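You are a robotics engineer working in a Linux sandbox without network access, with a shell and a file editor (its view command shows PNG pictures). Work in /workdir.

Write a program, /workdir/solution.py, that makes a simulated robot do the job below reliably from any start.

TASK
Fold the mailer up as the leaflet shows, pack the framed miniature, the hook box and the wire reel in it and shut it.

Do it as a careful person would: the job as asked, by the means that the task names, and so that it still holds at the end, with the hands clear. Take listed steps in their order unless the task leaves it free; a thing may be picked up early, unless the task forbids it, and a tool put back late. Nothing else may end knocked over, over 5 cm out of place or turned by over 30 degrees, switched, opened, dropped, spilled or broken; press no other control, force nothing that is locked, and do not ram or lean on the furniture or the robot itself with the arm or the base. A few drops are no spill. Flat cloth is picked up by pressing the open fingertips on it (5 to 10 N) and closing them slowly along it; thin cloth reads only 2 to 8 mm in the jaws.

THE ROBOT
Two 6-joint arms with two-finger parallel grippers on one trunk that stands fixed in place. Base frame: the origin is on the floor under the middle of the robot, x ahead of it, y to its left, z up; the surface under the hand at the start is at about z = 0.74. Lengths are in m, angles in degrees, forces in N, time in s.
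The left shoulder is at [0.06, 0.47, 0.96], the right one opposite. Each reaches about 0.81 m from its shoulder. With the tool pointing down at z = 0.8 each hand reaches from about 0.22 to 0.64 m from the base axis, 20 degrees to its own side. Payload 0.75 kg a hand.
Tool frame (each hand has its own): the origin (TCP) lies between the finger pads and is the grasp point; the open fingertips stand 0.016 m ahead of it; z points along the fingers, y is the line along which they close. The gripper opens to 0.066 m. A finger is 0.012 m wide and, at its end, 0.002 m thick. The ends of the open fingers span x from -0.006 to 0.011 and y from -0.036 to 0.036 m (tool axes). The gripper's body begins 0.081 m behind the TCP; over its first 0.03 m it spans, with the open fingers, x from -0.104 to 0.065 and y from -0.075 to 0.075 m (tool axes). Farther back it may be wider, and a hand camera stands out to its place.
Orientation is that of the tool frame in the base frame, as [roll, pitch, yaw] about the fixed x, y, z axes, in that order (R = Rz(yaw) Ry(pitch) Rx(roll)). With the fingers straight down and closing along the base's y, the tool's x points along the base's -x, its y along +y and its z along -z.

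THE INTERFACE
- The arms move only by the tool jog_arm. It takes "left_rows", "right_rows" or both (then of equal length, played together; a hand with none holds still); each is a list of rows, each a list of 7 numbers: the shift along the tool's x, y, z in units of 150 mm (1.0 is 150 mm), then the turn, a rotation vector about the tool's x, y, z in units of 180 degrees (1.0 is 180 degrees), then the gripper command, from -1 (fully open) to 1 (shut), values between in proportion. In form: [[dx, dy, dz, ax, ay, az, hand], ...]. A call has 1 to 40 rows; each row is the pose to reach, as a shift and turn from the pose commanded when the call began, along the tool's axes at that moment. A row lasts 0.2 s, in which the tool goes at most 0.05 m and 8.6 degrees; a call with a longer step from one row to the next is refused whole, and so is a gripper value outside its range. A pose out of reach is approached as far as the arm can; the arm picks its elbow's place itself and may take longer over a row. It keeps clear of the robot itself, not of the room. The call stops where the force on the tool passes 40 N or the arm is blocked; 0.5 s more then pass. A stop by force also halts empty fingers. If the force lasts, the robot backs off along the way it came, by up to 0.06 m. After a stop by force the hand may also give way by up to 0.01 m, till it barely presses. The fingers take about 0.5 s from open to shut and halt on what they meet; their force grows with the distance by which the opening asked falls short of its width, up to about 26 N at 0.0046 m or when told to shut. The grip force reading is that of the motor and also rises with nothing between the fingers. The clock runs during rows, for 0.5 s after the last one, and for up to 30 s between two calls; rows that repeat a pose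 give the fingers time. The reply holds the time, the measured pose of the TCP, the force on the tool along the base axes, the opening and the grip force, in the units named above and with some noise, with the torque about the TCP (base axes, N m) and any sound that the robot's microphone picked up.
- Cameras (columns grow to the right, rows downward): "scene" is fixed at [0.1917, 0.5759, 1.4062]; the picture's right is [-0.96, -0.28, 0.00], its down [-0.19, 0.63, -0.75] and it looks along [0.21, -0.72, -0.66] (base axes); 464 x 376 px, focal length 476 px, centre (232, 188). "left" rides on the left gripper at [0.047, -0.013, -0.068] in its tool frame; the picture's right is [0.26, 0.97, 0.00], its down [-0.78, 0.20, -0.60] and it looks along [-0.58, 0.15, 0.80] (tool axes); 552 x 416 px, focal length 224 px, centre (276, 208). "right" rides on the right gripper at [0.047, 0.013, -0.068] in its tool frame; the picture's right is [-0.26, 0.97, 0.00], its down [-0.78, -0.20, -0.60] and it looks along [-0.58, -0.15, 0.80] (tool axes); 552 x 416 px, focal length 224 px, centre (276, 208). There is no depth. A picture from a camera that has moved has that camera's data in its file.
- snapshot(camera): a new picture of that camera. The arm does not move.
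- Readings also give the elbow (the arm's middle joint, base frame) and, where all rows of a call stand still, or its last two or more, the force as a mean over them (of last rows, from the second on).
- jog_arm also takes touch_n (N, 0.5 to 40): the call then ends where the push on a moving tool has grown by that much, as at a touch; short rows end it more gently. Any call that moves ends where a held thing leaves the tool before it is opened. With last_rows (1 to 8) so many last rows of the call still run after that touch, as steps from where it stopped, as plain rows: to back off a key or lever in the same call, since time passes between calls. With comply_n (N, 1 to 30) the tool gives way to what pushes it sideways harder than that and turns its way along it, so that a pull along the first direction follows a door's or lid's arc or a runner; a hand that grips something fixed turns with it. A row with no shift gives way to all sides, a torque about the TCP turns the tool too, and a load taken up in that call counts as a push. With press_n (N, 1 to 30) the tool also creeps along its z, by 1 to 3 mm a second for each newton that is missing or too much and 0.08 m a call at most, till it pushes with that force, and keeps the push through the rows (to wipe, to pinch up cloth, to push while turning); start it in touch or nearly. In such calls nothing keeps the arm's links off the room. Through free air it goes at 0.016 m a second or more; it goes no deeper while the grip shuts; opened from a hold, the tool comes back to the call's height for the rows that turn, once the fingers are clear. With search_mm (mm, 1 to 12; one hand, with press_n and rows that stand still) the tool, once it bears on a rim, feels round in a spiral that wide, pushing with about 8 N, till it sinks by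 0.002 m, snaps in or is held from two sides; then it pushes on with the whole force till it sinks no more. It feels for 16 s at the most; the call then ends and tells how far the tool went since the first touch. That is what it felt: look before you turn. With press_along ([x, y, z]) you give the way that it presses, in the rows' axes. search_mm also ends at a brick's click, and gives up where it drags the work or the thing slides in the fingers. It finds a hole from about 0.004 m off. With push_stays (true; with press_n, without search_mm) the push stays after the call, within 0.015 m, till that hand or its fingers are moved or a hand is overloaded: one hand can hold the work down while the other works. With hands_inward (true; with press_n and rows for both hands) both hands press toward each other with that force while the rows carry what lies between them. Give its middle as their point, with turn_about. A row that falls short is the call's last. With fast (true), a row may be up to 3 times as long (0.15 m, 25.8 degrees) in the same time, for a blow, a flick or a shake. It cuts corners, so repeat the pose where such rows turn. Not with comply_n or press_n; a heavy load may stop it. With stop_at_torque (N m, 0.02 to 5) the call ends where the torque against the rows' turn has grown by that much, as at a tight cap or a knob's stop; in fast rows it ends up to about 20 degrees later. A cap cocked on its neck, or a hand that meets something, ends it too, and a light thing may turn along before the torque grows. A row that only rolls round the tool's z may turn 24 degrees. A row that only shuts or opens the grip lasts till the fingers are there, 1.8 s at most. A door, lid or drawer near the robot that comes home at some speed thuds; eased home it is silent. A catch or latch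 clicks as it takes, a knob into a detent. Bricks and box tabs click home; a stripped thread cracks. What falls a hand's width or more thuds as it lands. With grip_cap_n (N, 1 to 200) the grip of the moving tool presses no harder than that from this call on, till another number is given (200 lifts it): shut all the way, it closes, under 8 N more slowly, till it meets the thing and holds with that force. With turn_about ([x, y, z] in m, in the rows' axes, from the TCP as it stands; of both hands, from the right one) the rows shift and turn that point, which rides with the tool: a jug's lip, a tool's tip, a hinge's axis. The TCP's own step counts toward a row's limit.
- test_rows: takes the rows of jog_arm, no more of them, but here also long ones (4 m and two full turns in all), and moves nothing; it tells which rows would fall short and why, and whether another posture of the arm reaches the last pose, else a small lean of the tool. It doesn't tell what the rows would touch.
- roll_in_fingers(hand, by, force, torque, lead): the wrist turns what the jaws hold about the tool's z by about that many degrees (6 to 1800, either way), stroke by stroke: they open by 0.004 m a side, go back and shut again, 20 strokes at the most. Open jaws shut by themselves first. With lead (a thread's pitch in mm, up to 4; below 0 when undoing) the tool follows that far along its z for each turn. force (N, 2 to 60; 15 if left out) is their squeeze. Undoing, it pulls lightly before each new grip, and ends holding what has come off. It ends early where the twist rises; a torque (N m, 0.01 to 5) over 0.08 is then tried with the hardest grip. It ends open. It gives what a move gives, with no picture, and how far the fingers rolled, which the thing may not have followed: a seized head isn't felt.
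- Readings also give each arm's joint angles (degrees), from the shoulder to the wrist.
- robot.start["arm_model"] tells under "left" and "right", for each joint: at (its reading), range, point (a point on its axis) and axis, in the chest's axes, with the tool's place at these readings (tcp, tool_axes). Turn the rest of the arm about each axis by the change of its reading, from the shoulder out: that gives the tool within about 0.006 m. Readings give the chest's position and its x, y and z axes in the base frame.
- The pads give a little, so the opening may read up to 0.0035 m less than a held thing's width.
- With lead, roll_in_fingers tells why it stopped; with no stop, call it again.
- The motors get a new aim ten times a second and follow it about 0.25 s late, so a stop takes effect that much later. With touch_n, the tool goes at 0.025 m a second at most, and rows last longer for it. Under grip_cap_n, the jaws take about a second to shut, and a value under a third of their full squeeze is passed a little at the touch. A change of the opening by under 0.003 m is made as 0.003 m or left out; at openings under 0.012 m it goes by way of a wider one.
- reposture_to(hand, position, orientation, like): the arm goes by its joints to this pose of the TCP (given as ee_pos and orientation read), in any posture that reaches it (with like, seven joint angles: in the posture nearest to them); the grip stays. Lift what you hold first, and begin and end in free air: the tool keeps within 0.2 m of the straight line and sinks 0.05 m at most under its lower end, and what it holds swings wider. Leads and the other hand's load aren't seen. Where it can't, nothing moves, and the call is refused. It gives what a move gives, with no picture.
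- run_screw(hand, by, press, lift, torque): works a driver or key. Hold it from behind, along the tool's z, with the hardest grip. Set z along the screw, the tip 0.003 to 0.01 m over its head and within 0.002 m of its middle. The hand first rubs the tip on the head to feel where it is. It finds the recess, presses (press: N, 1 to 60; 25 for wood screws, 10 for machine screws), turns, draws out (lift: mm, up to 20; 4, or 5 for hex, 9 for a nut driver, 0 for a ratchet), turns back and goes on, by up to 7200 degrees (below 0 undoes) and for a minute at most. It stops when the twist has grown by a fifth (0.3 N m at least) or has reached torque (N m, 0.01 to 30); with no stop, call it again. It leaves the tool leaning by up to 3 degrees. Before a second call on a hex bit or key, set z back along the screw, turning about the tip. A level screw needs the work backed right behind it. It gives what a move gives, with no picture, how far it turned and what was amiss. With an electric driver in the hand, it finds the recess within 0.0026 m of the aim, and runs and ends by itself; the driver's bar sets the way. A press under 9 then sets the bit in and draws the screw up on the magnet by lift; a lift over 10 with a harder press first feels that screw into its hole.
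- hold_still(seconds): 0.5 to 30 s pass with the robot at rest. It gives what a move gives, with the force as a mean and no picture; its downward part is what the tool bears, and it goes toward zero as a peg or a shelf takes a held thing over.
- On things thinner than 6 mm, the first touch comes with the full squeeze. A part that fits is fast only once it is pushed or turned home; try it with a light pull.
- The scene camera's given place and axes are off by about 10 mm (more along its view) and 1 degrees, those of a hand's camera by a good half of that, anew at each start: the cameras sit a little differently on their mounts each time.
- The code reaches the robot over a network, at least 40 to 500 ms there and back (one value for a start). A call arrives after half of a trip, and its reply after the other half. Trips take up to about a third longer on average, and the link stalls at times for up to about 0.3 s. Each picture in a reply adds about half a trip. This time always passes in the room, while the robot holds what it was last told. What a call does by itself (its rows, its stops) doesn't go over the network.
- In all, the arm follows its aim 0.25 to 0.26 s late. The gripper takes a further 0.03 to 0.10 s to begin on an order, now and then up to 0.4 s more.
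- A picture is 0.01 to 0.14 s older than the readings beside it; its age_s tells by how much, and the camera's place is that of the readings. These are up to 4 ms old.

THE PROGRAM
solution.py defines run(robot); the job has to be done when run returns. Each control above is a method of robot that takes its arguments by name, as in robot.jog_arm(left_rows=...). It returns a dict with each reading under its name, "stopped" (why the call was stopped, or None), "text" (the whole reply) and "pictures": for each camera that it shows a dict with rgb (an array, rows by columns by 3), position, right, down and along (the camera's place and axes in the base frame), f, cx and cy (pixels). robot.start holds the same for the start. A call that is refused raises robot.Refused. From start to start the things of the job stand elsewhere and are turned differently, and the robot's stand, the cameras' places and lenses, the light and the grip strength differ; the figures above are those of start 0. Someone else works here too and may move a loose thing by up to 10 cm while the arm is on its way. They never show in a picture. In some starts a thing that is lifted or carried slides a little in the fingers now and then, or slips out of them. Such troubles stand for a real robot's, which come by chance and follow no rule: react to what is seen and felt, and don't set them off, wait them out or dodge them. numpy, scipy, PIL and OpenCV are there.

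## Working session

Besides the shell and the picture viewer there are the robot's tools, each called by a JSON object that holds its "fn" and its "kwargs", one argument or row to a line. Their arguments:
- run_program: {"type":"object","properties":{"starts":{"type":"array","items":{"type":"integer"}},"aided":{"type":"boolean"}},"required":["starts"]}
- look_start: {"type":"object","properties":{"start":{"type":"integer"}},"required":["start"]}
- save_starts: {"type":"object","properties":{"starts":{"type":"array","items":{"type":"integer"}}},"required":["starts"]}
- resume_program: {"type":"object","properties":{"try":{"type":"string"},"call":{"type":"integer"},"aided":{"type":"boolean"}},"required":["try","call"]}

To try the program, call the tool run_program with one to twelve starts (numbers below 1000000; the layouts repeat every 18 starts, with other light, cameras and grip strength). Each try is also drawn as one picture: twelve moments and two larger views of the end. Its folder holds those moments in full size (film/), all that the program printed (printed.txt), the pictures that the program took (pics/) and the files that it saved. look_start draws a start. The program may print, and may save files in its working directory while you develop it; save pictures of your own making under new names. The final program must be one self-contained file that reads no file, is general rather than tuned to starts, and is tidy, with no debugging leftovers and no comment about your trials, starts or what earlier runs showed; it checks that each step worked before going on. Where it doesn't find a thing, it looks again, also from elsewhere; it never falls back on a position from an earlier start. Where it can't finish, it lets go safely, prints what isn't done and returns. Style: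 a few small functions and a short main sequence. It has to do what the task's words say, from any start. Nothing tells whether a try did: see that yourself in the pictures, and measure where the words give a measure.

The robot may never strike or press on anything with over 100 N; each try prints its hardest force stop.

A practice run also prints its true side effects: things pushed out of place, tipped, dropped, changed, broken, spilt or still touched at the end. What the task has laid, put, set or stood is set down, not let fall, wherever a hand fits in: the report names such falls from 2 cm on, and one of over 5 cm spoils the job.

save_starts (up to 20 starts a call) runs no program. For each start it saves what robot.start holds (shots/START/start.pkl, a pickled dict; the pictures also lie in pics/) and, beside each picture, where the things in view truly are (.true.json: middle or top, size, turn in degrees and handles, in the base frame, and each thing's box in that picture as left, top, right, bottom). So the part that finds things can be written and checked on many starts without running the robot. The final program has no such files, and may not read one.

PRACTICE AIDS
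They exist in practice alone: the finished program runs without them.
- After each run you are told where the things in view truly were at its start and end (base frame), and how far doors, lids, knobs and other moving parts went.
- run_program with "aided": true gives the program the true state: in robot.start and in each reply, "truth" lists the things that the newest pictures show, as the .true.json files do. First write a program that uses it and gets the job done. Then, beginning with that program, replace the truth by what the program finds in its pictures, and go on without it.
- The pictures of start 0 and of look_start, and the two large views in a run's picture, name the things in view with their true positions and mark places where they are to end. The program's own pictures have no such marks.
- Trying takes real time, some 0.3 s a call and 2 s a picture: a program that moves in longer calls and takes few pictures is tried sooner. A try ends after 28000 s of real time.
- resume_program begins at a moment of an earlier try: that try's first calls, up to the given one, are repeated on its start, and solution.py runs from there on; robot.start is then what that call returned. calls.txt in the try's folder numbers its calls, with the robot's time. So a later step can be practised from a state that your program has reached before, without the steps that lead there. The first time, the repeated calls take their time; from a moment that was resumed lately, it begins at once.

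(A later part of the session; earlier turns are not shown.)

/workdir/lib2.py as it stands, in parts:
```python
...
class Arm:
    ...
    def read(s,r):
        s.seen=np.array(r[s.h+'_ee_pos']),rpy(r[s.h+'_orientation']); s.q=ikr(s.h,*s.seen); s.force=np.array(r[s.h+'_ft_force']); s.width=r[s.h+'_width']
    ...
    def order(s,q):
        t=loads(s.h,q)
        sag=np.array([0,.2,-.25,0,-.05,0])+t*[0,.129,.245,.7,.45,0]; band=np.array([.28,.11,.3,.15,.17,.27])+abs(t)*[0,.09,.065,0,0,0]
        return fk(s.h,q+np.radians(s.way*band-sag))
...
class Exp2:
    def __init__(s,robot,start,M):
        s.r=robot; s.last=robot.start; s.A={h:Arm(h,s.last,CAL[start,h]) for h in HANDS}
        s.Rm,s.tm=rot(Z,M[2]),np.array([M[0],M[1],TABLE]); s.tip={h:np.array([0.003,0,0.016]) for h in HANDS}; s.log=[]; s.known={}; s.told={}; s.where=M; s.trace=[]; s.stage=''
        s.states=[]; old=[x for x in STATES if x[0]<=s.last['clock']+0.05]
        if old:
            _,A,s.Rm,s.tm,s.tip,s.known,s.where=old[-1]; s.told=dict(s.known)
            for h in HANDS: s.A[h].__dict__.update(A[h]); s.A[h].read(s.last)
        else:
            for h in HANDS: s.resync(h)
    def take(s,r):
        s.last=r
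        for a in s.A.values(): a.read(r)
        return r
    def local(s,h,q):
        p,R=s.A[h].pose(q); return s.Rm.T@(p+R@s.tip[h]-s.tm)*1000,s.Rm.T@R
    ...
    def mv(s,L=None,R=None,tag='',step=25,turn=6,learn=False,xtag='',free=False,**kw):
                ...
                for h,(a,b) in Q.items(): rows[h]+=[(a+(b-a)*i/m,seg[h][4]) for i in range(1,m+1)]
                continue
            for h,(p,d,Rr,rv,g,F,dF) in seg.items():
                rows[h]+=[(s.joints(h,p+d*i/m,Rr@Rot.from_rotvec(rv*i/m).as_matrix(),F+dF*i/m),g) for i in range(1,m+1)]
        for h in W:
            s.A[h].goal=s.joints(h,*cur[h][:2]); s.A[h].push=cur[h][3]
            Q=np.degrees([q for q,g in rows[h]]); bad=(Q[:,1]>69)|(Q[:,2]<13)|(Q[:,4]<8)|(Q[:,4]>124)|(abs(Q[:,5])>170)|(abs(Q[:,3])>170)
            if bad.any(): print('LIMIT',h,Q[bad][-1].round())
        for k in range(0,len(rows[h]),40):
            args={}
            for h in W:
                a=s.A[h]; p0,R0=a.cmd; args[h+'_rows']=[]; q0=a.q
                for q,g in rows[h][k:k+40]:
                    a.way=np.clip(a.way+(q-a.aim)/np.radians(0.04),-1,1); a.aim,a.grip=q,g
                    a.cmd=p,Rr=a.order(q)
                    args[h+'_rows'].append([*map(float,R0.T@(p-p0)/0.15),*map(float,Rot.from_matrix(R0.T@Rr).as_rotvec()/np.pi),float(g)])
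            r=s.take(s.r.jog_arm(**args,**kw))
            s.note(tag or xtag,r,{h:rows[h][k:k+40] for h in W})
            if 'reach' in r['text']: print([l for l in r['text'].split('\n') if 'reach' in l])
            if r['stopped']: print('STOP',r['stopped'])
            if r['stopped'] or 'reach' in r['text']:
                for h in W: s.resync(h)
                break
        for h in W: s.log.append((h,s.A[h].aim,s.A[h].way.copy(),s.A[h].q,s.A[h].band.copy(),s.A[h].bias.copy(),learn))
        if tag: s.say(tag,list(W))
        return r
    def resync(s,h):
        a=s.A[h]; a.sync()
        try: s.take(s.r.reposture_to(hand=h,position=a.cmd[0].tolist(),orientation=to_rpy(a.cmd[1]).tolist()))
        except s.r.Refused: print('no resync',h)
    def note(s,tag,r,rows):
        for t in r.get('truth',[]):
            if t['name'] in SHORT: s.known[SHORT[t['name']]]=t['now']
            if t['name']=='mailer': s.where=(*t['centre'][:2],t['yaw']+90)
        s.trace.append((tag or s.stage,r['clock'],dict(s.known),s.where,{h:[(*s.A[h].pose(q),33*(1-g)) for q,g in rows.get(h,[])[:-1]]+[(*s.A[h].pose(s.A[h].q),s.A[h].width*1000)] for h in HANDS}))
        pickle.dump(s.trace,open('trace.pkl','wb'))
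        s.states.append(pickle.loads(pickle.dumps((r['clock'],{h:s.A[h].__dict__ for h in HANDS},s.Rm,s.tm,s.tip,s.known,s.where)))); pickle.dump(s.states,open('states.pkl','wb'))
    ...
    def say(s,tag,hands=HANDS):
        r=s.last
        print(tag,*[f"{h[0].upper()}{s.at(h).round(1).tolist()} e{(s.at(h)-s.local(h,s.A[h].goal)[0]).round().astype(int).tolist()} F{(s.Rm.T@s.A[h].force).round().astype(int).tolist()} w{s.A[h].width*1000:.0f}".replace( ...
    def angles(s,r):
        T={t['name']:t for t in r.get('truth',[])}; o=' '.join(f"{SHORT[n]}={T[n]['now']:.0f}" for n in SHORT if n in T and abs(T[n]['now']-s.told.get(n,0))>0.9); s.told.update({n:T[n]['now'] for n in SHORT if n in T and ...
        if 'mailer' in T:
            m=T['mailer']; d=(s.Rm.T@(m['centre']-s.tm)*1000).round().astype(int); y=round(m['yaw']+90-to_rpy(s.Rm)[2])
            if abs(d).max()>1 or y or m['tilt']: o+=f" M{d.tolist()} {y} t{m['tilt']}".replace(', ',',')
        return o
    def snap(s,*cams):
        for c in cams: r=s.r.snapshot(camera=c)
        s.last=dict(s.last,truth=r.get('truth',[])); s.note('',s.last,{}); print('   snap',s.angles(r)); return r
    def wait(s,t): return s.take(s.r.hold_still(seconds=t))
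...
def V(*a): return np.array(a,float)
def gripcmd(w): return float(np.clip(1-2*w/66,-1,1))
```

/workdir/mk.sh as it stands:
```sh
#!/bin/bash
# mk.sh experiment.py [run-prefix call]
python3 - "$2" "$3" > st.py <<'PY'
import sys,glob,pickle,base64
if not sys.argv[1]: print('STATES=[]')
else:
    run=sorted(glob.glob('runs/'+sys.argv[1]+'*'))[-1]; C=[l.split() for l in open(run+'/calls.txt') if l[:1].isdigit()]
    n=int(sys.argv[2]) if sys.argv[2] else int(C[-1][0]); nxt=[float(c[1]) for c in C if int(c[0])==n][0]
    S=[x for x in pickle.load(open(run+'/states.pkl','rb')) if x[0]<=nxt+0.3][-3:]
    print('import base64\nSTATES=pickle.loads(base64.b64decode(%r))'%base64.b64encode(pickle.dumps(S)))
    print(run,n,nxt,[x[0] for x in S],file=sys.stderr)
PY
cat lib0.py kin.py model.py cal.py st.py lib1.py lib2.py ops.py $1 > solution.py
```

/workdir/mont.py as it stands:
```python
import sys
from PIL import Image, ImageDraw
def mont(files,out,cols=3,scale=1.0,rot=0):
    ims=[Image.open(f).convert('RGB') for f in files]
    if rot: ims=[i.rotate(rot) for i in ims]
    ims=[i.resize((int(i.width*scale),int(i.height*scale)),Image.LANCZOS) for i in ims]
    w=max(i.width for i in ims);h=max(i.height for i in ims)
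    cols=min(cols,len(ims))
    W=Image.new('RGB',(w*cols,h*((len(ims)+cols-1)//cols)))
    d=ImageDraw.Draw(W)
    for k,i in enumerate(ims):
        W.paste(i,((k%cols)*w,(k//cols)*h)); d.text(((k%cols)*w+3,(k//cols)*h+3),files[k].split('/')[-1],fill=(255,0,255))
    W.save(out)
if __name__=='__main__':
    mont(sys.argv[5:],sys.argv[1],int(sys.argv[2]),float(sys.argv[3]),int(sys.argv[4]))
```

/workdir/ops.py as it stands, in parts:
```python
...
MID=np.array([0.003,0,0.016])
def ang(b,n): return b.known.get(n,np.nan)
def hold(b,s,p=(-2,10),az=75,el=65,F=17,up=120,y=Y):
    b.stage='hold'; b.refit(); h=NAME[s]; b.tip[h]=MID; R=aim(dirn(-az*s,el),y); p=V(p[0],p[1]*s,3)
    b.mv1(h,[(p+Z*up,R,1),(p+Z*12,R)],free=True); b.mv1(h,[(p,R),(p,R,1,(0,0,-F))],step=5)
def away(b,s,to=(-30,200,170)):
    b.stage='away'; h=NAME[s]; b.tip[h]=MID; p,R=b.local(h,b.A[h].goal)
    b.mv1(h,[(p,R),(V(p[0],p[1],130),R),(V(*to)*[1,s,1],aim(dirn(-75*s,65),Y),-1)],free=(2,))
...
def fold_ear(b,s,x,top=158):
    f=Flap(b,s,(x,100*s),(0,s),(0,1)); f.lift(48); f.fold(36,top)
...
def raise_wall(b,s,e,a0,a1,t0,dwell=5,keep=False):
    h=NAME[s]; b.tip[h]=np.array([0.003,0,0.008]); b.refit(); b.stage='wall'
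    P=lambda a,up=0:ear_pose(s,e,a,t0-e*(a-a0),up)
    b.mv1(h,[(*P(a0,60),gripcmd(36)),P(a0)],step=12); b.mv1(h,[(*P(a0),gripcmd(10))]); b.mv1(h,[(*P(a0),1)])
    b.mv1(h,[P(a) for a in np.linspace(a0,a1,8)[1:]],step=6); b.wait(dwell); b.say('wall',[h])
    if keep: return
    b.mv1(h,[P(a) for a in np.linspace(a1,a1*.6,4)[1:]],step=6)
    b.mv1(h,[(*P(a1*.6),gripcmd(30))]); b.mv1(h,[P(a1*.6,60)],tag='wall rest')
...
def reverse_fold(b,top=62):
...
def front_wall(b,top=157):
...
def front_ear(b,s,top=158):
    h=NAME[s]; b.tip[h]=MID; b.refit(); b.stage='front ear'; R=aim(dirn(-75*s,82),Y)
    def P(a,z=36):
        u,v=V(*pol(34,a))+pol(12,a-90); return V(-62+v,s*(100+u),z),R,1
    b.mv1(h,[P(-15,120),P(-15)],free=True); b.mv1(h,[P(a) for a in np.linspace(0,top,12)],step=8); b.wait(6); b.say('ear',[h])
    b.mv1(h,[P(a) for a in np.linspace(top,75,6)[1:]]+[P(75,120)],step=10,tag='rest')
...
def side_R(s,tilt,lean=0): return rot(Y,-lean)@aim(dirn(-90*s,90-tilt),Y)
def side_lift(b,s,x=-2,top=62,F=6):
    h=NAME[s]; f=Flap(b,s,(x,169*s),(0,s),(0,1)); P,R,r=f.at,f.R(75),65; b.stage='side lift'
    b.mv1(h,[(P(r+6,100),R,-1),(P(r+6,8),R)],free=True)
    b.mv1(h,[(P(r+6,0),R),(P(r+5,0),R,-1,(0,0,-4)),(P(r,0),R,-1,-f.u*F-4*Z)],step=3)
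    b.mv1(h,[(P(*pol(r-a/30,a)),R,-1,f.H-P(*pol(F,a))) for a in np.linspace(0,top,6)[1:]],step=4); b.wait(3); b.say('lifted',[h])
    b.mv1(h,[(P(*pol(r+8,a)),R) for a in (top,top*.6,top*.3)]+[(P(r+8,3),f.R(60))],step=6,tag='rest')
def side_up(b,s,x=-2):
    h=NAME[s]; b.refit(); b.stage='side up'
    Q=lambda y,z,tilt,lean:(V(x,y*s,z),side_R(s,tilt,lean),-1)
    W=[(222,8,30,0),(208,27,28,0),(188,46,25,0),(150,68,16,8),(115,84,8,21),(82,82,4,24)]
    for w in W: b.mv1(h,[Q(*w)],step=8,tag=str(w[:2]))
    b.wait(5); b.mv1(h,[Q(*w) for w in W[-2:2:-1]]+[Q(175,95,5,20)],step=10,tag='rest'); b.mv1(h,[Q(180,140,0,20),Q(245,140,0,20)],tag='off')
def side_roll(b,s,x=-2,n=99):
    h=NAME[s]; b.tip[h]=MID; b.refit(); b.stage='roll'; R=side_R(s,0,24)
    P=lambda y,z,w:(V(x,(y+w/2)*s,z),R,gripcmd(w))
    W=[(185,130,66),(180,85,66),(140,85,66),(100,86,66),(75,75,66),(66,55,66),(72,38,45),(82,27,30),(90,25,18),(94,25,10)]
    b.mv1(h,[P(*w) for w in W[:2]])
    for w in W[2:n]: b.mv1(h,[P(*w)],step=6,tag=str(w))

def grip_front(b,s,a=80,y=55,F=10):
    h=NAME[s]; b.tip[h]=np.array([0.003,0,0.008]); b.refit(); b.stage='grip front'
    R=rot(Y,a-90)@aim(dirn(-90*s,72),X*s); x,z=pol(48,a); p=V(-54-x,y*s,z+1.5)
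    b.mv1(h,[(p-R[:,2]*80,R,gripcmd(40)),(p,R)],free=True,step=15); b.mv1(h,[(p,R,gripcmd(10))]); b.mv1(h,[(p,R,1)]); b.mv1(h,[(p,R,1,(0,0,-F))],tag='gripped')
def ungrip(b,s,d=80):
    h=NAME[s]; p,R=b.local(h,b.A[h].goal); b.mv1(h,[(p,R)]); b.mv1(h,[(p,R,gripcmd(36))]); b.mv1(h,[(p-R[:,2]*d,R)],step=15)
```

```bash
cd /workdir && cat > e16.py <<'EOF'
def run(robot):
    b=Exp2(robot,2,(0.348,-0.011,3.0))
    b.snap('scene','left','right')
    away(b,1); b.resync('left'); b.snap('left')
    side_lift(b,1,F=9); side_up(b,1); b.snap('scene','left')
    side_roll(b,1); b.snap('scene','left')
    p,R=b.local('left',b.A['left'].goal)
    r=b.mv(L=[(p,R,1)],tag='squeeze')
    r=b.mv(L=[(p,R,gripcmd(40))],tag='open'); b.wait(2); b.say('w')
    r=b.mv(L=[(p-R[:,2]*70,R)],tag='up'); b.snap('left','scene')
EOF
python3 - <<'EOF'
s=open('lib2.py').read()
s=s.replace("""        s.last=r
        for a in s.A.values(): a.read(r)
""","""        s.last=r
        for l in r['text'].split('\\n'):
            if not l.startswith(('clock','left_','right_','chest','left joints','right joints')) and l.strip(): print('   !',l)
        for a in s.A.values(): a.read(r)
""")
s=s.replace(""",*[l for l in r['text'].split('\\n') if 'sound' in l or 'hear' in l or 'click' in l])
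    def angles""",""")
    def angles""")
s=s.replace("""            if 'reach' in r['text']: print([l for l in r['text'].split('\\n') if 'reach' in l])
""","")
open('lib2.py','w').write(s)
EOF
./mk.sh e16.py
```

```text
(no output)
```

{"fn": "resume_program", "kwargs": {
  "try": "runs/032_start2",
  "call": 125,
  "aided": true
}}

```text
start 2: the program ran to its end; ended at 447 s after 43 calls; force stops 0; side effects: mailer right back ear is still touched; picture: runs/038_start2/film.png
truly, at the start (base frame, m): mailer middle [0.348, -0.009, 0.741], turned -86.0 degrees; framed miniature middle [0.528, 0.241, 0.748], turned 60.0 degrees; mailer inside top [0.352, -0.008, 0.743], turned -86.0 degrees; hook box middle [0.414, -0.351, 0.748], turned -44.0 degrees; wire reel middle [0.52, -0.318, 0.748], turned -110.0 degrees; mailer right inner wall middle [0.363, -0.212, 0.741], turned to 0.0 degrees (shut 90.0, open 0.0); mailer right wall top middle [0.36, -0.178, 0.741], turned to 0.0 degrees (shut 90.0, open 0.0); mailer right outer wall middle [0.358, -0.143, 0.741], turned to -0.0 degrees (shut 90.0, open 0.0); mailer right back ear middle [0.441, -0.126, 0.741], turned to 0.0 degrees (shut 90.0, open 0.0); mailer right front ear middle [0.273, -0.138, 0.741], turned to -0.0 degrees (shut 90.0, open 0.0); mailer left outer wall middle [0.339, 0.126, 0.741], turned to -0.0 degrees (shut 90.0, open 0.0); mailer left back ear middle [0.423, 0.121, 0.741], turned to 0.0 degrees (shut 90.0, open 0.0); mailer right lid wing middle [0.525, -0.112, 0.741], turned to 0.0 degrees (shut 90.0, open 0.0); mailer left wall top middle [0.336, 0.161, 0.741], turned to 0.0 degrees (shut 90.0, open 0.0); mailer back wall middle [0.434, -0.003, 0.741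], turned to -0.0 degrees (shut 90.0, open 0.0); mailer left front ear middle [0.255, 0.109, 0.741], turned to -0.0 degrees (shut 90.0, open 0.0)
truly, at the end (base frame, m): mailer middle [0.347, -0.018, 0.742], turned -85.0 degrees; framed miniature middle [0.528, 0.241, 0.748], turned 60.0 degrees; mailer inside top [0.351, -0.018, 0.743], turned -85.0 degrees; hook box middle [0.414, -0.351, 0.748], turned -44.0 degrees; wire reel middle [0.52, -0.318, 0.748], turned -110.0 degrees; mailer right back ear middle [0.388, -0.114, 0.773], turned to 92.6 degrees (shut 90.0, open 0.0); mailer left inner wall middle [0.337, 0.094, 0.809], turned to 70.0 degrees (shut 90.0, open 0.0); mailer right outer wall middle [0.358, -0.153, 0.742], turned to 0.2 degrees (shut 90.0, open 0.0); mailer right front ear middle [0.32, -0.121, 0.775], turned to 90.9 degrees (shut 90.0, open 0.0); mailer left front ear middle [0.303, 0.08, 0.775], turned to 86.6 degrees (shut 90.0, open 0.0); mailer left wall top middle [0.335, 0.123, 0.795], turned to 38.0 degrees (shut 90.0, open 0.0); mailer right lid wing middle [0.419, -0.128, 0.857], turned to 0.1 degrees (shut 90.0, open 0.0); mailer left outer wall middle [0.336, 0.104, 0.766], turned to 51.7 degrees (shut 90.0, open 0.0); mailer right wall top middle [0.361, -0.188, 0.742], turned to -0.0 degrees (shut 90.0, open 0.0); mailer left back ear middle [0.371, 0.084, 0.773], turned to 89.7 degrees (shut 90.0, open 0.0); mailer left lid wing middle [0.399, 0.102, 0.857], turned to 0.1 degrees (shut 90.0, open 0.0)
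truly, parts that move: mailer right inner wall turns from 90 (shut) to 0 (open) degrees: 0 at the start, 0 to 0 on the way, -0 at the end; mailer right wall top turns from 90 (shut) to 0 (open) degrees: 0 at the start, 0 to 0 on the way, -0 at the end; mailer right outer wall turns from 90 (shut) to 0 (open) degrees: -0 at the start, -0 to 0.2 on the way, 0.2 at the end; mailer right back ear turns from 90 (shut) to 0 (open) degrees: 0 at the start, 0 to 92.6 on the way, 92.6 at the end; mailer right front ear turns from 90 (shut) to 0 (open) degrees: -0 at the start, -0 to 91 on the way, 90.9 at the end; mailer left outer wall turns from 90 (shut) to 0 (open) degrees: -0 at the start, -0.1 to 90.7 on the way, 51.7 at the end; mailer left back ear turns from 90 (shut) to 0 (open) degrees: 0 at the start, 0 to 98.3 on the way, 89.7 at the end; mailer right lid wing turns from 90 (shut) to 0 (open) degrees: 0 at the start, 0 to 0.1 on the way, 0.1 at the end
no resync right
   snap front=80 back=86 fearL=90 bearL=93 fearR=91 bearR=89 M[0,0,1] -1 t0
   snap  M[0,0,1] -1 t0
lifted L[-3.4,203.8,51.2] e[-1,5,-4] F[-3,9,5] w66 topL=29 innerL=24 bearR=91 M[2,-7,1] 1 t0
rest L[-3.3,243.1,2.5] e[-1,1,-1] F[0,-2,2] w66 topL=11 innerL=8 M[2,-6,1] 1 t0
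(222, 8) L[-2.0,223.2,7.7] e[0,1,0] F[-3,3,0] w66 
(208, 27) L[-1.7,208.7,26.9] e[0,1,0] F[1,1,-4] w66 outerL=6 topL=19 innerL=14
(188, 46) L[-1.7,190.4,45.0] e[0,2,-1] F[0,2,-4] w66 outerL=13 topL=26 innerL=19
(150, 68) L[1.3,153.9,67.8] e[3,4,0] F[-3,7,2] w66 outerL=43 topL=29
(115, 84) L[-0.9,116.7,83.9] e[1,2,0] F[-2,5,1] w66 outerL=76 topL=19 innerL=13 M[-1,-1,1] 1 t0
(82, 82) L[1.0,88.7,81.3] e[3,7,-1] F[-2,10,2] w66 outerL=91 topL=35 innerL=18 fearL=92 bearL=97 M[-1,-1,1] 1 t0
rest L[-2.5,175.9,94.4] e[0,1,-1] F[3,-3,-2] w66 outerL=50 topL=18 innerL=10 fearL=90 bearL=93 M[-1,-1,1] 1 t0
off L[-2.0,245.2,140.4] e[0,0,0] F[1,-4,0] w66  M[-1,-1,1] 1 t0
   snap  M[-1,-1,1] 1 t0
(140, 85, 66) L[-2.1,172.8,84.9] e[0,0,0] F[-2,4,0] w66 outerL=70 topL=20 innerL=11
(100, 86, 66) L[-1.8,133.7,85.5] e[0,1,0] F[-2,5,1] w66 outerL=88 topL=21
(75, 75, 66) L[1.6,111.0,75.9] e[4,3,1] F[-2,7,4] w66 outerL=91 topL=54 innerL=24 fearL=93 bearL=97
(66, 55, 66) L[1.3,97.8,58.4] e[3,-1,3] F[-1,4,5] w66 topL=72 innerL=37 fearL=96 bearL=96
(72, 38, 45) L[-1.8,91.3,40.5] e[0,-3,2] F[-1,2,4] w45 outerL=88 topL=73 innerL=62 fearL=89 bearL=93
(82, 27, 30) L[-2.6,94.9,28.1] e[-1,-2,1] F[0,-3,3] w31 outerL=89 topL=68 innerL=87 bearL=92
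   ! stopped in row 1 (left hand): the held thing left the tool; the commanded pose is now the measured one
STOP stopped in row 1 (left hand): the held thing left the tool; the commanded pose is now the measured one
(90, 25, 18) L[-2.6,99.0,25.4] e[0,0,0] F[1,-1,0] w16 topL=66 innerL=104 bearL=89 M[-1,1,2] 0 t0
(94, 25, 10) L[-0.6,99.7,26.0] e[1,1,1] F[-3,5,4] w9 outerL=90 topL=65 innerL=115 fearL=90 M[1,-1,2] 0 t0
   snap topL=61 M[1,-1,2] 0 t0
squeeze L[-0.1,99.1,25.6] e[2,0,1] F[-2,5,4] w9 innerL=118 M[2,-2,1] 0 t0
open L[-0.4,98.9,25.5] e[2,0,0] F[-2,2,1] w40 outerL=89 topL=56 innerL=104 M[2,-2,2] 0 t0
w L[-0.2,98.6,25.6] e[2,0,1] F[-1,2,2] w40 R[36.0,-100.6,31.0] e[4,-7,0] F[0,-1,1] w2  M[2,-1,2] 0 t0
up L[-32.0,100.7,87.4] e[-1,2,-2] F[1,-2,-3] w40 outerL=52 topL=38 innerL=70 fearL=87 bearR=93 M[-2,0,2] 1 t0
   snap  M[-2,0,2] 1 t0
```

```bash
cd /workdir && cat e12.py e13.py e14.py; python3 - <<'EOF'
s=open('lib2.py').read()
a=s.index("        for k in range(0,len(rows[h]),40):"); e=s.index("        for h in W: s.log.append")
s=s[:a]+'''        k=0
        while k<len(rows[h]):
            args={}
            for h in W:
                a=s.A[h]; p0,R0=a.cmd; args[h+'_rows']=[]
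                for q,g in rows[h][k:k+40]:
                    a.way=np.clip(a.way+(q-a.aim)/np.radians(0.04),-1,1); a.aim,a.grip=q,g
                    a.cmd=p,Rr=a.order(q)
                    args[h+'_rows'].append([*map(float,R0.T@(p-p0)/0.15),*map(float,Rot.from_matrix(R0.T@Rr).as_rotvec()/np.pi),float(g)])
            r=s.take(s.r.jog_arm(**args,**kw))
            s.note(tag or xtag,r,{h:rows[h][k:k+40] for h in W})
            if r['stopped']:
                for h in W: s.A[h].cmd=s.A[h].seen
                if 'left the tool' in r['stopped']: k+=int(r['stopped'].split('row ')[1].split()[0])-1; continue
                for h in W: s.A[h].aim=s.A[h].goal=s.A[h].q; s.A[h].push=np.zeros(3)
                break
            if 'reach' in r['text']:
                for h in W: s.resync(h)
                break
            k+=40
'''+s[e:]
open('lib2.py','w').write(s)
EOF
```

```text
def run(robot):
    b=Exp2(robot,2,(0.348,-0.009,4.0))
    out=[]
    Rtc=np.array([[-.2569,-.7757,-.5765],[.9664,-.2058,-.1538],[.0007,-.5966,.8025]]); pc=np.array([47.8,13,-67.3-16])-[3,0,0]
    Rc=np.c_[X,-Z,Y]; Rr=Rc@Rtc.T
    if Rr[2,2]>0: Rc=np.c_[-X,Z,Y]; Rr=Rc@Rtc.T
    b.mv(L=[((0,150,120),DOWN,1)],R=[(V(0,-110,220)-Rr@pc,Rr,-1)])
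    for yaw,g in ((0,1),(90,1),(90,-1),(-90,-1),(180,1)):
        b.mv(L=[((0,150,120),rot(Z,yaw*0.5)@DOWN,g),((0,150,120),rot(Z,yaw)@DOWN,g)]); b.wait(1)
        r=robot.snapshot(camera='right')
        pr,R_=b.local('right',b.A['right'].q)
        out.append((r['pictures']['right']['rgb'],pr+R_@pc,R_@Rtc,b.local('left',b.A['left'].q)))
    pickle.dump(out,open('hand.pkl','wb'))
def run(robot):
    b=Exp2(robot,2,(0.348,-0.009,4.0))
    hold(b,1); b.snap('scene','right')
    fold_ear(b,-1,-80); fold_ear(b,-1,80)
    b.snap('scene','left','right')
    raise_wall(b,-1,-1,0,50,-25); raise_wall(b,-1,-1,ang(b,'front'),91,-30)
    raise_wall(b,-1,1,0,48,15); raise_wall(b,-1,1,ang(b,'back'),91,24)
    b.snap('scene','left','right')
    lift(b,-1,0,169,65,top=35)
    b.snap('scene','left','right')
def run(robot):
    b=Exp2(robot,2,(0.348,-0.009,4.0))
    hold(b,-1,(-2,25)); b.snap('scene','left')
    fold_ear(b,1,80); away(b,1); away(b,-1)
    hold(b,1,(-2,25)); b.snap('scene','right')
    fold_ear(b,-1,80)
    raise_wall(b,-1,1,0,60,12); away(b,-1)
    shift(b,1,(42,0)); away(b,1)
    hold(b,1,(30,10)); b.snap('scene','left','right')
    f=Flap(b,-1,(-54,-25),(-1,0),(-1,0)); f.lift(62.5,top=32)
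    b.snap('scene','left','right')
```

```bash
cd /workdir && for r in runs/029* runs/030* runs/031*; do echo $r; sed -n '/^def run/,$p' $r/solution.py; done
```

```text
runs/029_start2
def run(robot):
    b=Exp2(robot,2,(0.383,-0.011,2.0))
    p,R=b.local('left',b.A['left'].goal); b.mv(L=[(V(30,10,3),R,1,(0,0,-17))],step=5)
    for el,F,c in ((75,7,-1),(70,10,-1),(80,10,-1)):
        f=Flap(b,-1,(-54,-25),(-1,0),(c,0)); P,R,h,r=f.at,f.R(el),'right',62.5
        b.mv1(h,[(P(r+6,50),R,-1),(P(r+6,8),R)])
        b.mv1(h,[(P(r+6,0),R),(P(r+5,0),R,-1,(0,0,-4))],step=3,tag='down')
        b.mv1(h,[(P(r,0),R,-1,-f.u*F-4*Z)],step=3,tag='push')
        for a in (2,5,10,18,28):
            b.mv1(h,[(P(*pol(r,a)),R,-1,f.H-P(*pol(F,a)))],step=4,tag=f'a{a}')
            if a>9 and ang(b,'front')<2: break
        b.mv1(h,[(P(r+6,50),R,-1)],tag='off')
runs/030_start2
def run(robot):
    b=Exp2(robot,2,(0.348,-0.009,4.0))
    b.snap('scene','left','right')
    reverse_fold(b); away(b,-1); b.snap('scene','left','right')
    hold(b,1,(30,15)); b.snap('scene','left','right')
    front_wall(b); away(b,-1); b.snap('scene','left','right')
runs/031_start2
def run(robot):
    b=Exp2(robot,2,(0.348,-0.009,4.0))
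    b.snap('scene','left','right')
    hold(b,1,(30,15),up=12)
    front_ear(b,-1); away(b,-1); away(b,1)
    hold(b,-1,(30,15)); b.snap('scene','left','right')
    front_ear(b,1); away(b,1); away(b,-1)
    hold(b,1,(0,45),az=38,el=73,y=-Y); b.snap('scene','left','right')
    raise_wall(b,-1,1,0,62,14); raise_wall(b,-1,1,ang(b,'back'),87,18,keep=True)
    b.snap('scene','left','right')
```

```bash
cd /workdir && cat > e18.py <<'EOF'
def run(robot):
    b=Exp2(robot,2,(0.348,-0.009,4.0)); look=lambda:b.snap('scene','left','right')
    away(b,1); hold(b,-1,(-2,25)); look()
    fold_ear(b,1,80); side_lift(b,1,F=7); away(b,1); away(b,-1)
    hold(b,1,(-2,25)); look()
    fold_ear(b,-1,80); side_lift(b,-1,F=7); away(b,-1); look()
    reverse_fold(b); away(b,-1)
    hold(b,1,(30,15)); look()
    front_wall(b); away(b,-1); look()
    away(b,1); grip_front(b,1)
    front_ear(b,-1); away(b,-1); ungrip(b,1); away(b,1)
    grip_front(b,-1); look()
    front_ear(b,1); away(b,1); ungrip(b,-1); away(b,-1)
    hold(b,1,(0,45),az=38,el=73,y=-Y); look()
    raise_wall(b,-1,1,0,62,14); raise_wall(b,-1,1,ang(b,'back'),88,18,keep=True)
    away(b,1); look()
    Q=lambda y,z:(V(-2,y,z),side_R(1,30),-1); b.tip['left']=MID+[0,0.033,0]; b.mv(L=[Q(245,80),Q(243,3)],free=True)
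    side_up(b,1); b.snap('scene','left')
    side_roll(b,1); b.snap('scene','left')
    p,R=b.local('left',b.A['left'].goal)
    r=b.mv(L=[(p,R,gripcmd(40))],tag='open'); b.wait(2); b.say('w')
    r=b.mv(L=[(p-R[:,2]*70,R)],tag='up'); b.snap('left','scene')
EOF
./mk.sh e18.py
```

```text
(no output)
```

{"fn": "run_program", "kwargs": {
  "starts": [2],
  "aided": true
}}

```text
start 2: the program ran to its end; ended at 490 s after 158 calls; force stops 0; side effects: mailer right back ear is still touched; picture: runs/039_start2/film.png
truly, at the start (base frame, m): mailer middle [0.348, -0.009, 0.741], turned -86.0 degrees; framed miniature middle [0.528, 0.241, 0.748], turned 60.0 degrees; mailer inside top [0.352, -0.008, 0.743], turned -86.0 degrees; hook box middle [0.414, -0.351, 0.748], turned -44.0 degrees; wire reel middle [0.52, -0.318, 0.748], turned -110.0 degrees; mailer right inner wall middle [0.363, -0.212, 0.741], turned to 0.0 degrees (shut 90.0, open 0.0); mailer right wall top middle [0.36, -0.178, 0.741], turned to 0.0 degrees (shut 90.0, open 0.0); mailer right outer wall middle [0.358, -0.143, 0.741], turned to -0.0 degrees (shut 90.0, open 0.0); mailer right back ear middle [0.441, -0.126, 0.741], turned to 0.0 degrees (shut 90.0, open 0.0); mailer right front ear middle [0.273, -0.138, 0.741], turned to -0.0 degrees (shut 90.0, open 0.0); mailer left outer wall middle [0.339, 0.126, 0.741], turned to -0.0 degrees (shut 90.0, open 0.0); mailer left back ear middle [0.423, 0.121, 0.741], turned to 0.0 degrees (shut 90.0, open 0.0); mailer right lid wing middle [0.525, -0.112, 0.741], turned to 0.0 degrees (shut 90.0, open 0.0); mailer left wall top middle [0.336, 0.161, 0.741], turned to 0.0 degrees (shut 90.0, open 0.0); mailer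 back wall middle [0.434, -0.003, 0.741], turned to -0.0 degrees (shut 90.0, open 0.0); mailer left front ear middle [0.255, 0.109, 0.741], turned to -0.0 degrees (shut 90.0, open 0.0)
truly, at the end (base frame, m): mailer middle [0.358, -0.002, 0.742], turned -84.0 degrees; framed miniature middle [0.528, 0.241, 0.748], turned 60.0 degrees; mailer inside top [0.362, -0.002, 0.743], turned -84.0 degrees; hook box middle [0.414, -0.351, 0.748], turned -44.0 degrees; wire reel middle [0.52, -0.318, 0.748], turned -110.0 degrees; mailer right back ear middle [0.399, -0.099, 0.773], turned to 89.7 degrees (shut 90.0, open 0.0); mailer left inner wall middle [0.346, 0.114, 0.813], turned to 71.2 degrees (shut 90.0, open 0.0); mailer right front ear middle [0.332, -0.106, 0.775], turned to 89.2 degrees (shut 90.0, open 0.0); mailer right outer wall middle [0.371, -0.137, 0.742], turned to 0.4 degrees (shut 90.0, open 0.0); mailer right lid wing middle [0.429, -0.111, 0.858], turned to 0.0 degrees (shut 90.0, open 0.0); mailer left front ear middle [0.312, 0.095, 0.775], turned to 87.2 degrees (shut 90.0, open 0.0); mailer left wall top middle [0.343, 0.14, 0.795], turned to 26.9 degrees (shut 90.0, open 0.0); mailer right wall top middle [0.374, -0.171, 0.743], turned to 5.1 degrees (shut 90.0, open 0.0); mailer left lid wing middle [0.406, 0.118, 0.858], turned to 0.1 degrees (shut 90.0, open 0.0); mailer left outer wall middle [0.345, 0.12, 0.767], turned to 51.6 degrees (shut 90.0, open 0.0); mailer left back ear middle [0.38, 0.1, 0.773], turned to 90.0 degrees (shut 90.0, open 0.0)
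truly, parts that move: mailer right inner wall turns from 90 (shut) to 0 (open) degrees: 0 at the start, 0 to 42.5 on the way, 18.8 at the end; mailer right wall top turns from 90 (shut) to 0 (open) degrees: 0 at the start, -0.1 to 19.1 on the way, 5.1 at the end; mailer right outer wall turns from 90 (shut) to 0 (open) degrees: -0 at the start, -0.1 to 0.4 on the way, 0.4 at the end; mailer right back ear turns from 90 (shut) to 0 (open) degrees: 0 at the start, 0 to 155.8 on the way, 89.7 at the end; mailer right front ear turns from 90 (shut) to 0 (open) degrees: -0 at the start, -33.8 to 151.4 on the way, 89.2 at the end; mailer left outer wall turns from 90 (shut) to 0 (open) degrees: -0 at the start, -0.1 to 90.5 on the way, 51.6 at the end; mailer left back ear turns from 90 (shut) to 0 (open) degrees: 0 at the start, 0 to 158.1 on the way, 90 at the end; mailer right lid wing turns from 90 (shut) to 0 (open) degrees: 0 at the start, 0 to 0 on the way, 0 at the end
gripped L[-61.6,53.3,49.0] e[1,-2,0] F[1,-3,11] w2 front=79 M[4,1,2] 1 t0
ear R[-35.6,-75.1,35.2] e[3,-2,-1] F[-2,-4,1] w0 fearR=151 M[2,3,2] 1 t0
rest R[-32.1,-120.5,120.0] e[0,0,0] F[-1,-1,-3] w0 fearR=89 M[2,3,2] 1 t0
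gripped R[-63.3,-54.8,47.9] e[-1,0,-1] F[2,1,13] w2 front=80
   snap 
ear L[-35.8,73.3,36.2] e[2,0,0] F[0,3,1] w0 fearL=154 M[1,-1,2] -1 t0
rest L[-30.2,119.8,121.3] e[2,-1,1] F[0,0,-2] w0 fearL=91 M[1,-1,2] -1 t0
   snap 
LIMIT right [ 40.  72.  12.   7. 107.  33.]
wall R[46.1,-99.5,46.4] e[0,0,1] F[1,1,5] w2 back=60
wall rest R[42.7,-100.4,99.3] e[1,0,-1] F[4,4,-2] w30 back=28
LIMIT right [ 40.  71.  12.  10. 111.  34.]
wall R[26.7,-99.6,39.8] e[-1,0,2] F[0,1,5] w2 back=88
   snap 
(222, 8) L[-2.7,221.6,8.9] e[-1,0,1] F[-2,2,2] w66 
(208, 27) L[-1.8,207.5,27.4] e[0,0,0] F[0,2,-3] w66 outerL=4 topL=5 innerL=35 M[0,0,2] 0 t0
(188, 46) L[-1.5,189.1,45.4] e[1,1,-1] F[0,2,-3] w66 outerL=10 topL=10 innerL=46 M[1,0,2] 0 t0
(150, 68) L[-0.7,152.3,68.4] e[1,2,0] F[-2,6,2] w66 outerL=28 topL=15 innerL=71 M[1,0,1] -1 t0
(115, 84) L[-0.6,115.8,85.3] e[1,1,1] F[-2,6,2] w66 outerL=56 topL=13 M[1,0,1] -1 t0
(82, 82) L[-1.0,81.5,83.8] e[1,0,2] F[-1,5,3] w66 outerL=80 M[1,0,1] -1 t0
rest L[-3.2,175.0,95.4] e[-1,0,0] F[2,-3,-2] w66 outerL=44 topL=4 innerL=40 M[1,0,1] -1 t0
off L[-1.7,243.9,140.4] e[0,-1,0] F[2,-4,0] w66  M[1,0,1] -1 t0
   snap  M[1,0,1] -1 t0
(140, 85, 66) L[-1.4,172.5,86.2] e[1,-1,1] F[-2,4,1] w66 outerL=56 topL=6 innerL=51
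(100, 86, 66) L[-0.7,133.3,87.4] e[1,0,1] F[0,3,2] w66 outerL=78 topL=8 innerL=58
(75, 75, 66) L[-0.1,108.3,76.6] e[2,0,2] F[-2,5,3] w66 outerL=90 topL=13 innerL=71
(66, 55, 66) L[-0.3,96.5,58.1] e[2,-2,3] F[-1,4,3] w66 innerL=98
(72, 38, 45) L[0.6,84.3,49.3] e[3,-10,11] F[-1,3,9] w45 topL=12 innerL=108 fearL=106
(82, 27, 30) L[-0.0,91.5,32.6] e[2,-5,6] F[0,-2,6] w30 topL=18 innerL=132 fearL=90
   ! stopped in row 1 (left hand): the held thing left the tool; the commanded pose is now the measured one
(90, 25, 18) L[-0.1,97.0,27.6] e[2,-2,3] F[1,-2,-1] w17 topL=43 innerL=124 bearL=91 M[0,0,2] 0 t0
(94, 25, 10) L[0.2,99.5,27.4] e[2,1,2] F[0,-1,1] w10 topL=53 M[0,-1,2] 0 t0
   snap topL=54 innerL=122 M[0,-1,2] 0 t0
open L[0.5,99.1,27.1] e[2,0,2] F[1,-2,-1] w40 outerL=89 topL=43 innerL=114 M[0,-1,2] 0 t0
w L[0.3,98.7,27.3] e[2,0,2] F[1,-3,0] w40 R[28.8,-100.4,40.2] e[0,-1,2] F[0,1,1] w2  M[0,-1,2] 0 t0
up L[-29.9,96.0,96.7] e[1,-3,8] F[1,-4,-4] w40 outerL=52 topL=27 innerL=71 fearL=87 M[0,0,2] 1 t0
   snap  M[0,0,2] 1 t0
```

```bash
cd /workdir && head -40 runs/039_start2/printed.txt | cut -c1-200; tail -8 runs/039_start2/calls.txt;  python3 mont.py v/a.png 2 1.3 0 $(ls runs/039_start2/pics/*.png | tail -4)
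```

```text
   snap 
lifted L[81.7,139.8,31.1] e[2,3,0] F[-2,8,0] w66 bearL=39
rest L[81.0,155.0,0.9] e[1,-1,0] F[-3,3,1] w66 bearL=18
folded L[81.5,85.5,16.1] e[2,0,0] F[-3,5,2] w31 bearL=158
rest L[82.0,112.5,76.0] e[2,0,0] F[1,0,-3] w58 bearL=94
lifted L[-2.1,202.6,54.3] e[0,4,-1] F[-3,8,9] w66 topL=7 innerL=55
rest L[-3.4,242.5,2.6] e[-1,1,0] F[0,0,2] w66 topL=2 innerL=28
   snap 
lifted R[80.6,-138.6,29.4] e[1,-2,-1] F[-1,-6,0] w66 bearR=35
rest R[80.3,-156.4,1.1] e[0,0,0] F[-4,-3,3] w66 bearR=15
folded R[82.2,-86.0,16.4] e[2,-1,0] F[-4,-5,1] w31 bearR=156 M[-1,2,1] 0 t0
rest R[80.5,-112.2,75.9] e[1,0,0] F[-1,0,-3] w58 bearR=92 M[-1,2,1] 0 t0
lifted R[-2.4,-203.3,54.9] e[0,-5,-1] F[-3,-7,4] w66 topR=17 innerR=42
rest R[-2.9,-242.8,2.9] e[-1,-1,0] F[0,1,1] w66 topR=5 innerR=19
   snap 
swung L[-97.2,46.0,1.8] e[-2,1,-1] F[1,-3,18] w0 R[-13.6,-100.5,137.3] e[-3,-1,-4] F[2,6,-7] w2 front=62 bearR=89 M[-30,-1,50] -1 t62
half R[50.9,-100.2,96.1] e[-4,0,-3] F[-5,-5,-1] w2 front=32 back=-1 bearR=90 M[-9,0,31] 0 t32
flat R[88.7,-100.8,27.7] e[-1,-1,-2] F[-8,-6,1] w2  M[3,-1,3] 0 t1
   snap back=0
over L[31.7,16.1,2.6] e[2,1,0] F[4,-6,17] w0 R[-33.2,-45.3,27.7] e[-7,5,5] F[-9,-7,11] w31 front=148 fearL=-34 fearR=-34
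rest R[-76.1,-49.3,88.9] e[-1,1,1] F[0,0,-2] w53 front=87 fearL=-16 fearR=-16
   snap 
gripped L[-61.6,53.3,49.0] e[1,-2,0] F[1,-3,11] w2 front=79 M[4,1,2] 1 t0
ear R[-35.6,-75.1,35.2] e[3,-2,-1] F[-2,-4,1] w0 fearR=151 M[2,3,2] 1 t0
rest R[-32.1,-120.5,120.0] e[0,0,0] F[-1,-1,-3] w0 fearR=89 M[2,3,2] 1 t0
gripped R[-63.3,-54.8,47.9] e[-1,0,-1] F[2,1,13] w2 front=80
   snap 
ear L[-35.8,73.3,36.2] e[2,0,0] F[0,3,1] w0 fearL=154 M[1,-1,2] -1 t0
rest L[-30.2,119.8,121.3] e[2,-1,1] F[0,0,-2] w0 fearL=91 M[1,-1,2] -1 t0
   snap 
LIMIT right [ 40.  72.  12.   7. 107.  33.]
wall R[46.1,-99.5,46.4] e[0,0,1] F[1,1,5] w2 back=60
wall rest R[42.7,-100.4,99.3] e[1,0,-1] F[4,4,-2] w30 back=28
LIMIT right [ 40.  71.  12.  10. 111.  34.]
wall R[26.7,-99.6,39.8] e[-1,0,2] F[0,1,5] w2 back=88
   snap 
(222, 8) L[-2.7,221.6,8.9] e[-1,0,1] F[-2,2,2] w66 
(208, 27) L[-1.8,207.5,27.4] e[0,0,0] F[0,2,-3] w66 outerL=4 topL=5 innerL=35 M[0,0,2] 0 t0
(188, 46) L[-1.5,189.1,45.4] e[1,1,-1] F[0,2,-3] w66 outerL=10 topL=10 innerL=46 M[1,0,2] 0 t0
(150, 68) L[-0.7,152.3,68.4] e[1,2,0] F[-2,6,2] w66 outerL=28 topL=15 innerL=71 M[1,0,1] -1 t0
151 482.1 s jog_arm
152 482.5 s snapshot
153 483.0 s snapshot
154 484.4 s jog_arm
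155 487.3 s hold_still
156 488.9 s jog_arm
157 489.3 s snapshot
158 489.9 s snapshot
```

View /workdir/v/a.png

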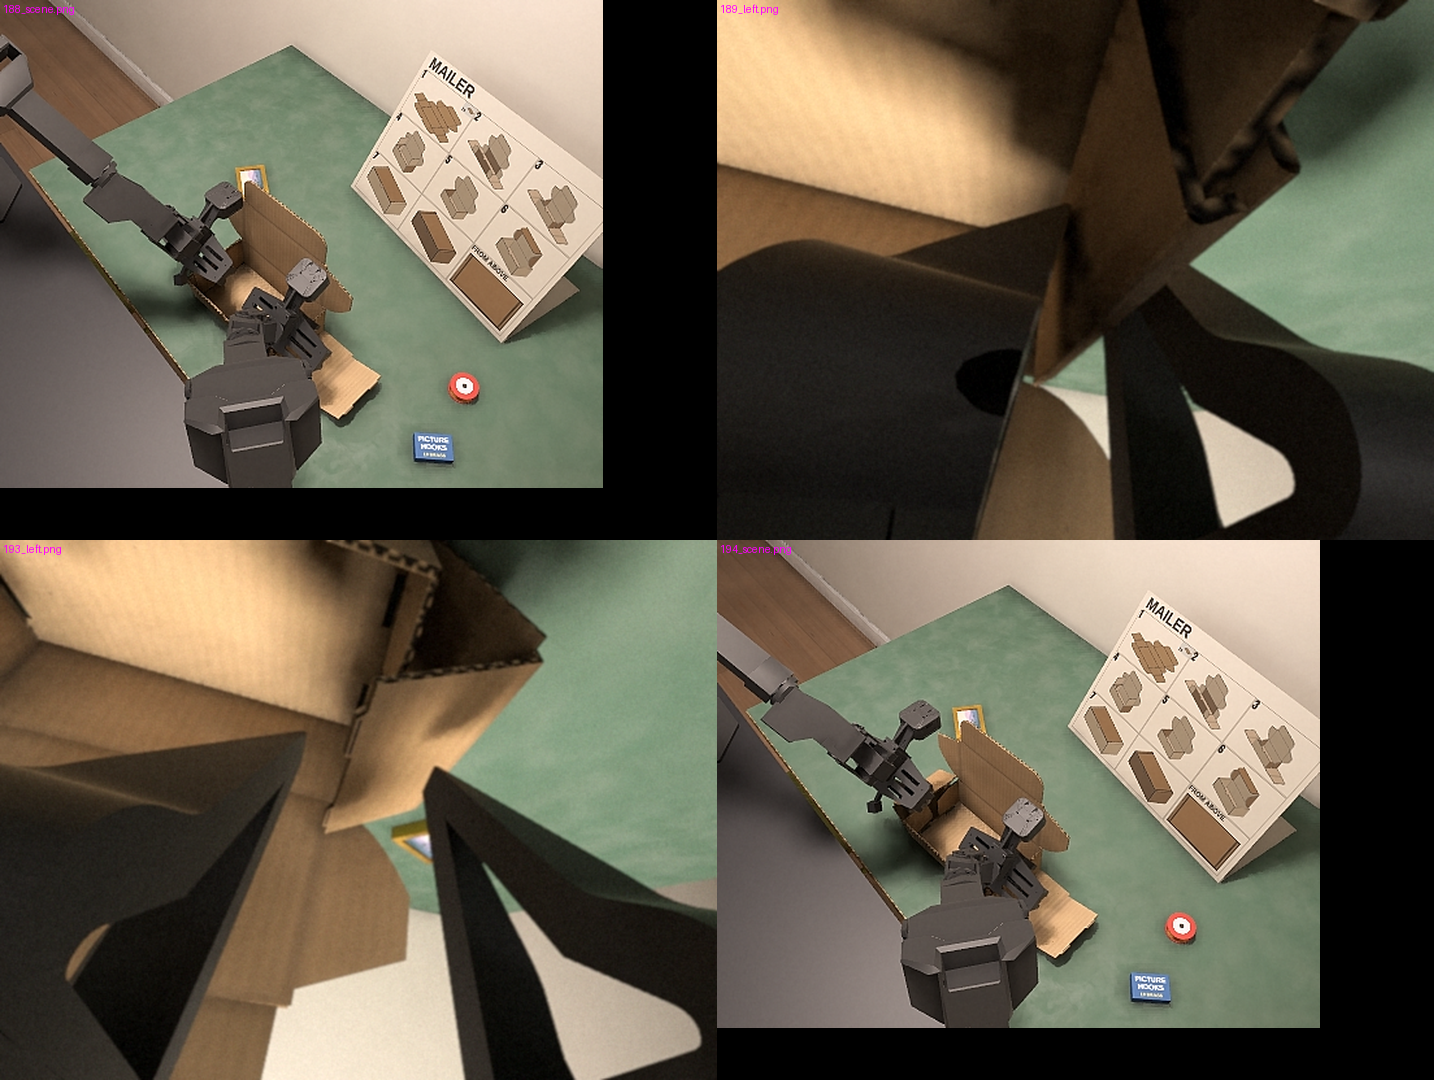

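```bash
cd /workdir && sed -n '126,142p' runs/039_start2/calls.txt | tr '\n' ';'; python3 - <<'EOF'
s=open('ops.py').read()
s=s.replace("W=[(185,130,66),(180,85,66),(140,85,66),(100,86,66),(75,75,66),(66,55,66),(72,38,45),(82,27,30),(90,25,18),(94,25,10)]",
"W=[(185,130,66),(180,85,66),(100,86,66),(88,80,56),(84,70,42),(84,59,34),(87,52,20),(91,42,15),(94,32,11),(94.5,22,10),(95,12,9)]")
open('ops.py','w').write(s)
EOF
cat > e19.py <<'EOF'
def run(robot):
    b=Exp2(robot,2,(0.348,-0.009,4.0)); look=lambda:b.snap('scene','left','right')
    b.snap('left')
    Q=lambda y,z:(V(-2,y,z),side_R(1,30),-1); b.tip['left']=MID+[0,0.033,0]; b.mv(L=[Q(245,80),Q(243,3)],free=True)
    side_up(b,1); b.snap('left')
    side_roll(b,1); b.snap('left')
    p,R=b.local('left',b.A['left'].goal)
    r=b.mv(L=[(p,R,gripcmd(40))],tag='open')
    r=b.mv(L=[(p-R[:,2]*70,R)],tag='up'); b.snap('left')
EOF
```

```text
126 433.1 s jog_arm;127 433.5 s snapshot;128 434.0 s snapshot;129 434.6 s snapshot;130 439.5 s jog_arm;131 441.1 s jog_arm;132 443.2 s jog_arm;133 445.0 s jog_arm;134 447.5 s jog_arm;135 449.9 s jog_arm;136 451.9 s jog_arm;137 457.8 s hold_still;138 461.5 s jog_arm;139 463.4 s jog_arm;140 463.9 s snapshot;141 464.4 s snapshot;142 466.1 s jog_arm;
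```

```bash
cd /workdir && ./mk.sh e19.py 039 126
```

```text
runs/039_start2 126 433.1 [430.0, 433.1, 433.1]
```

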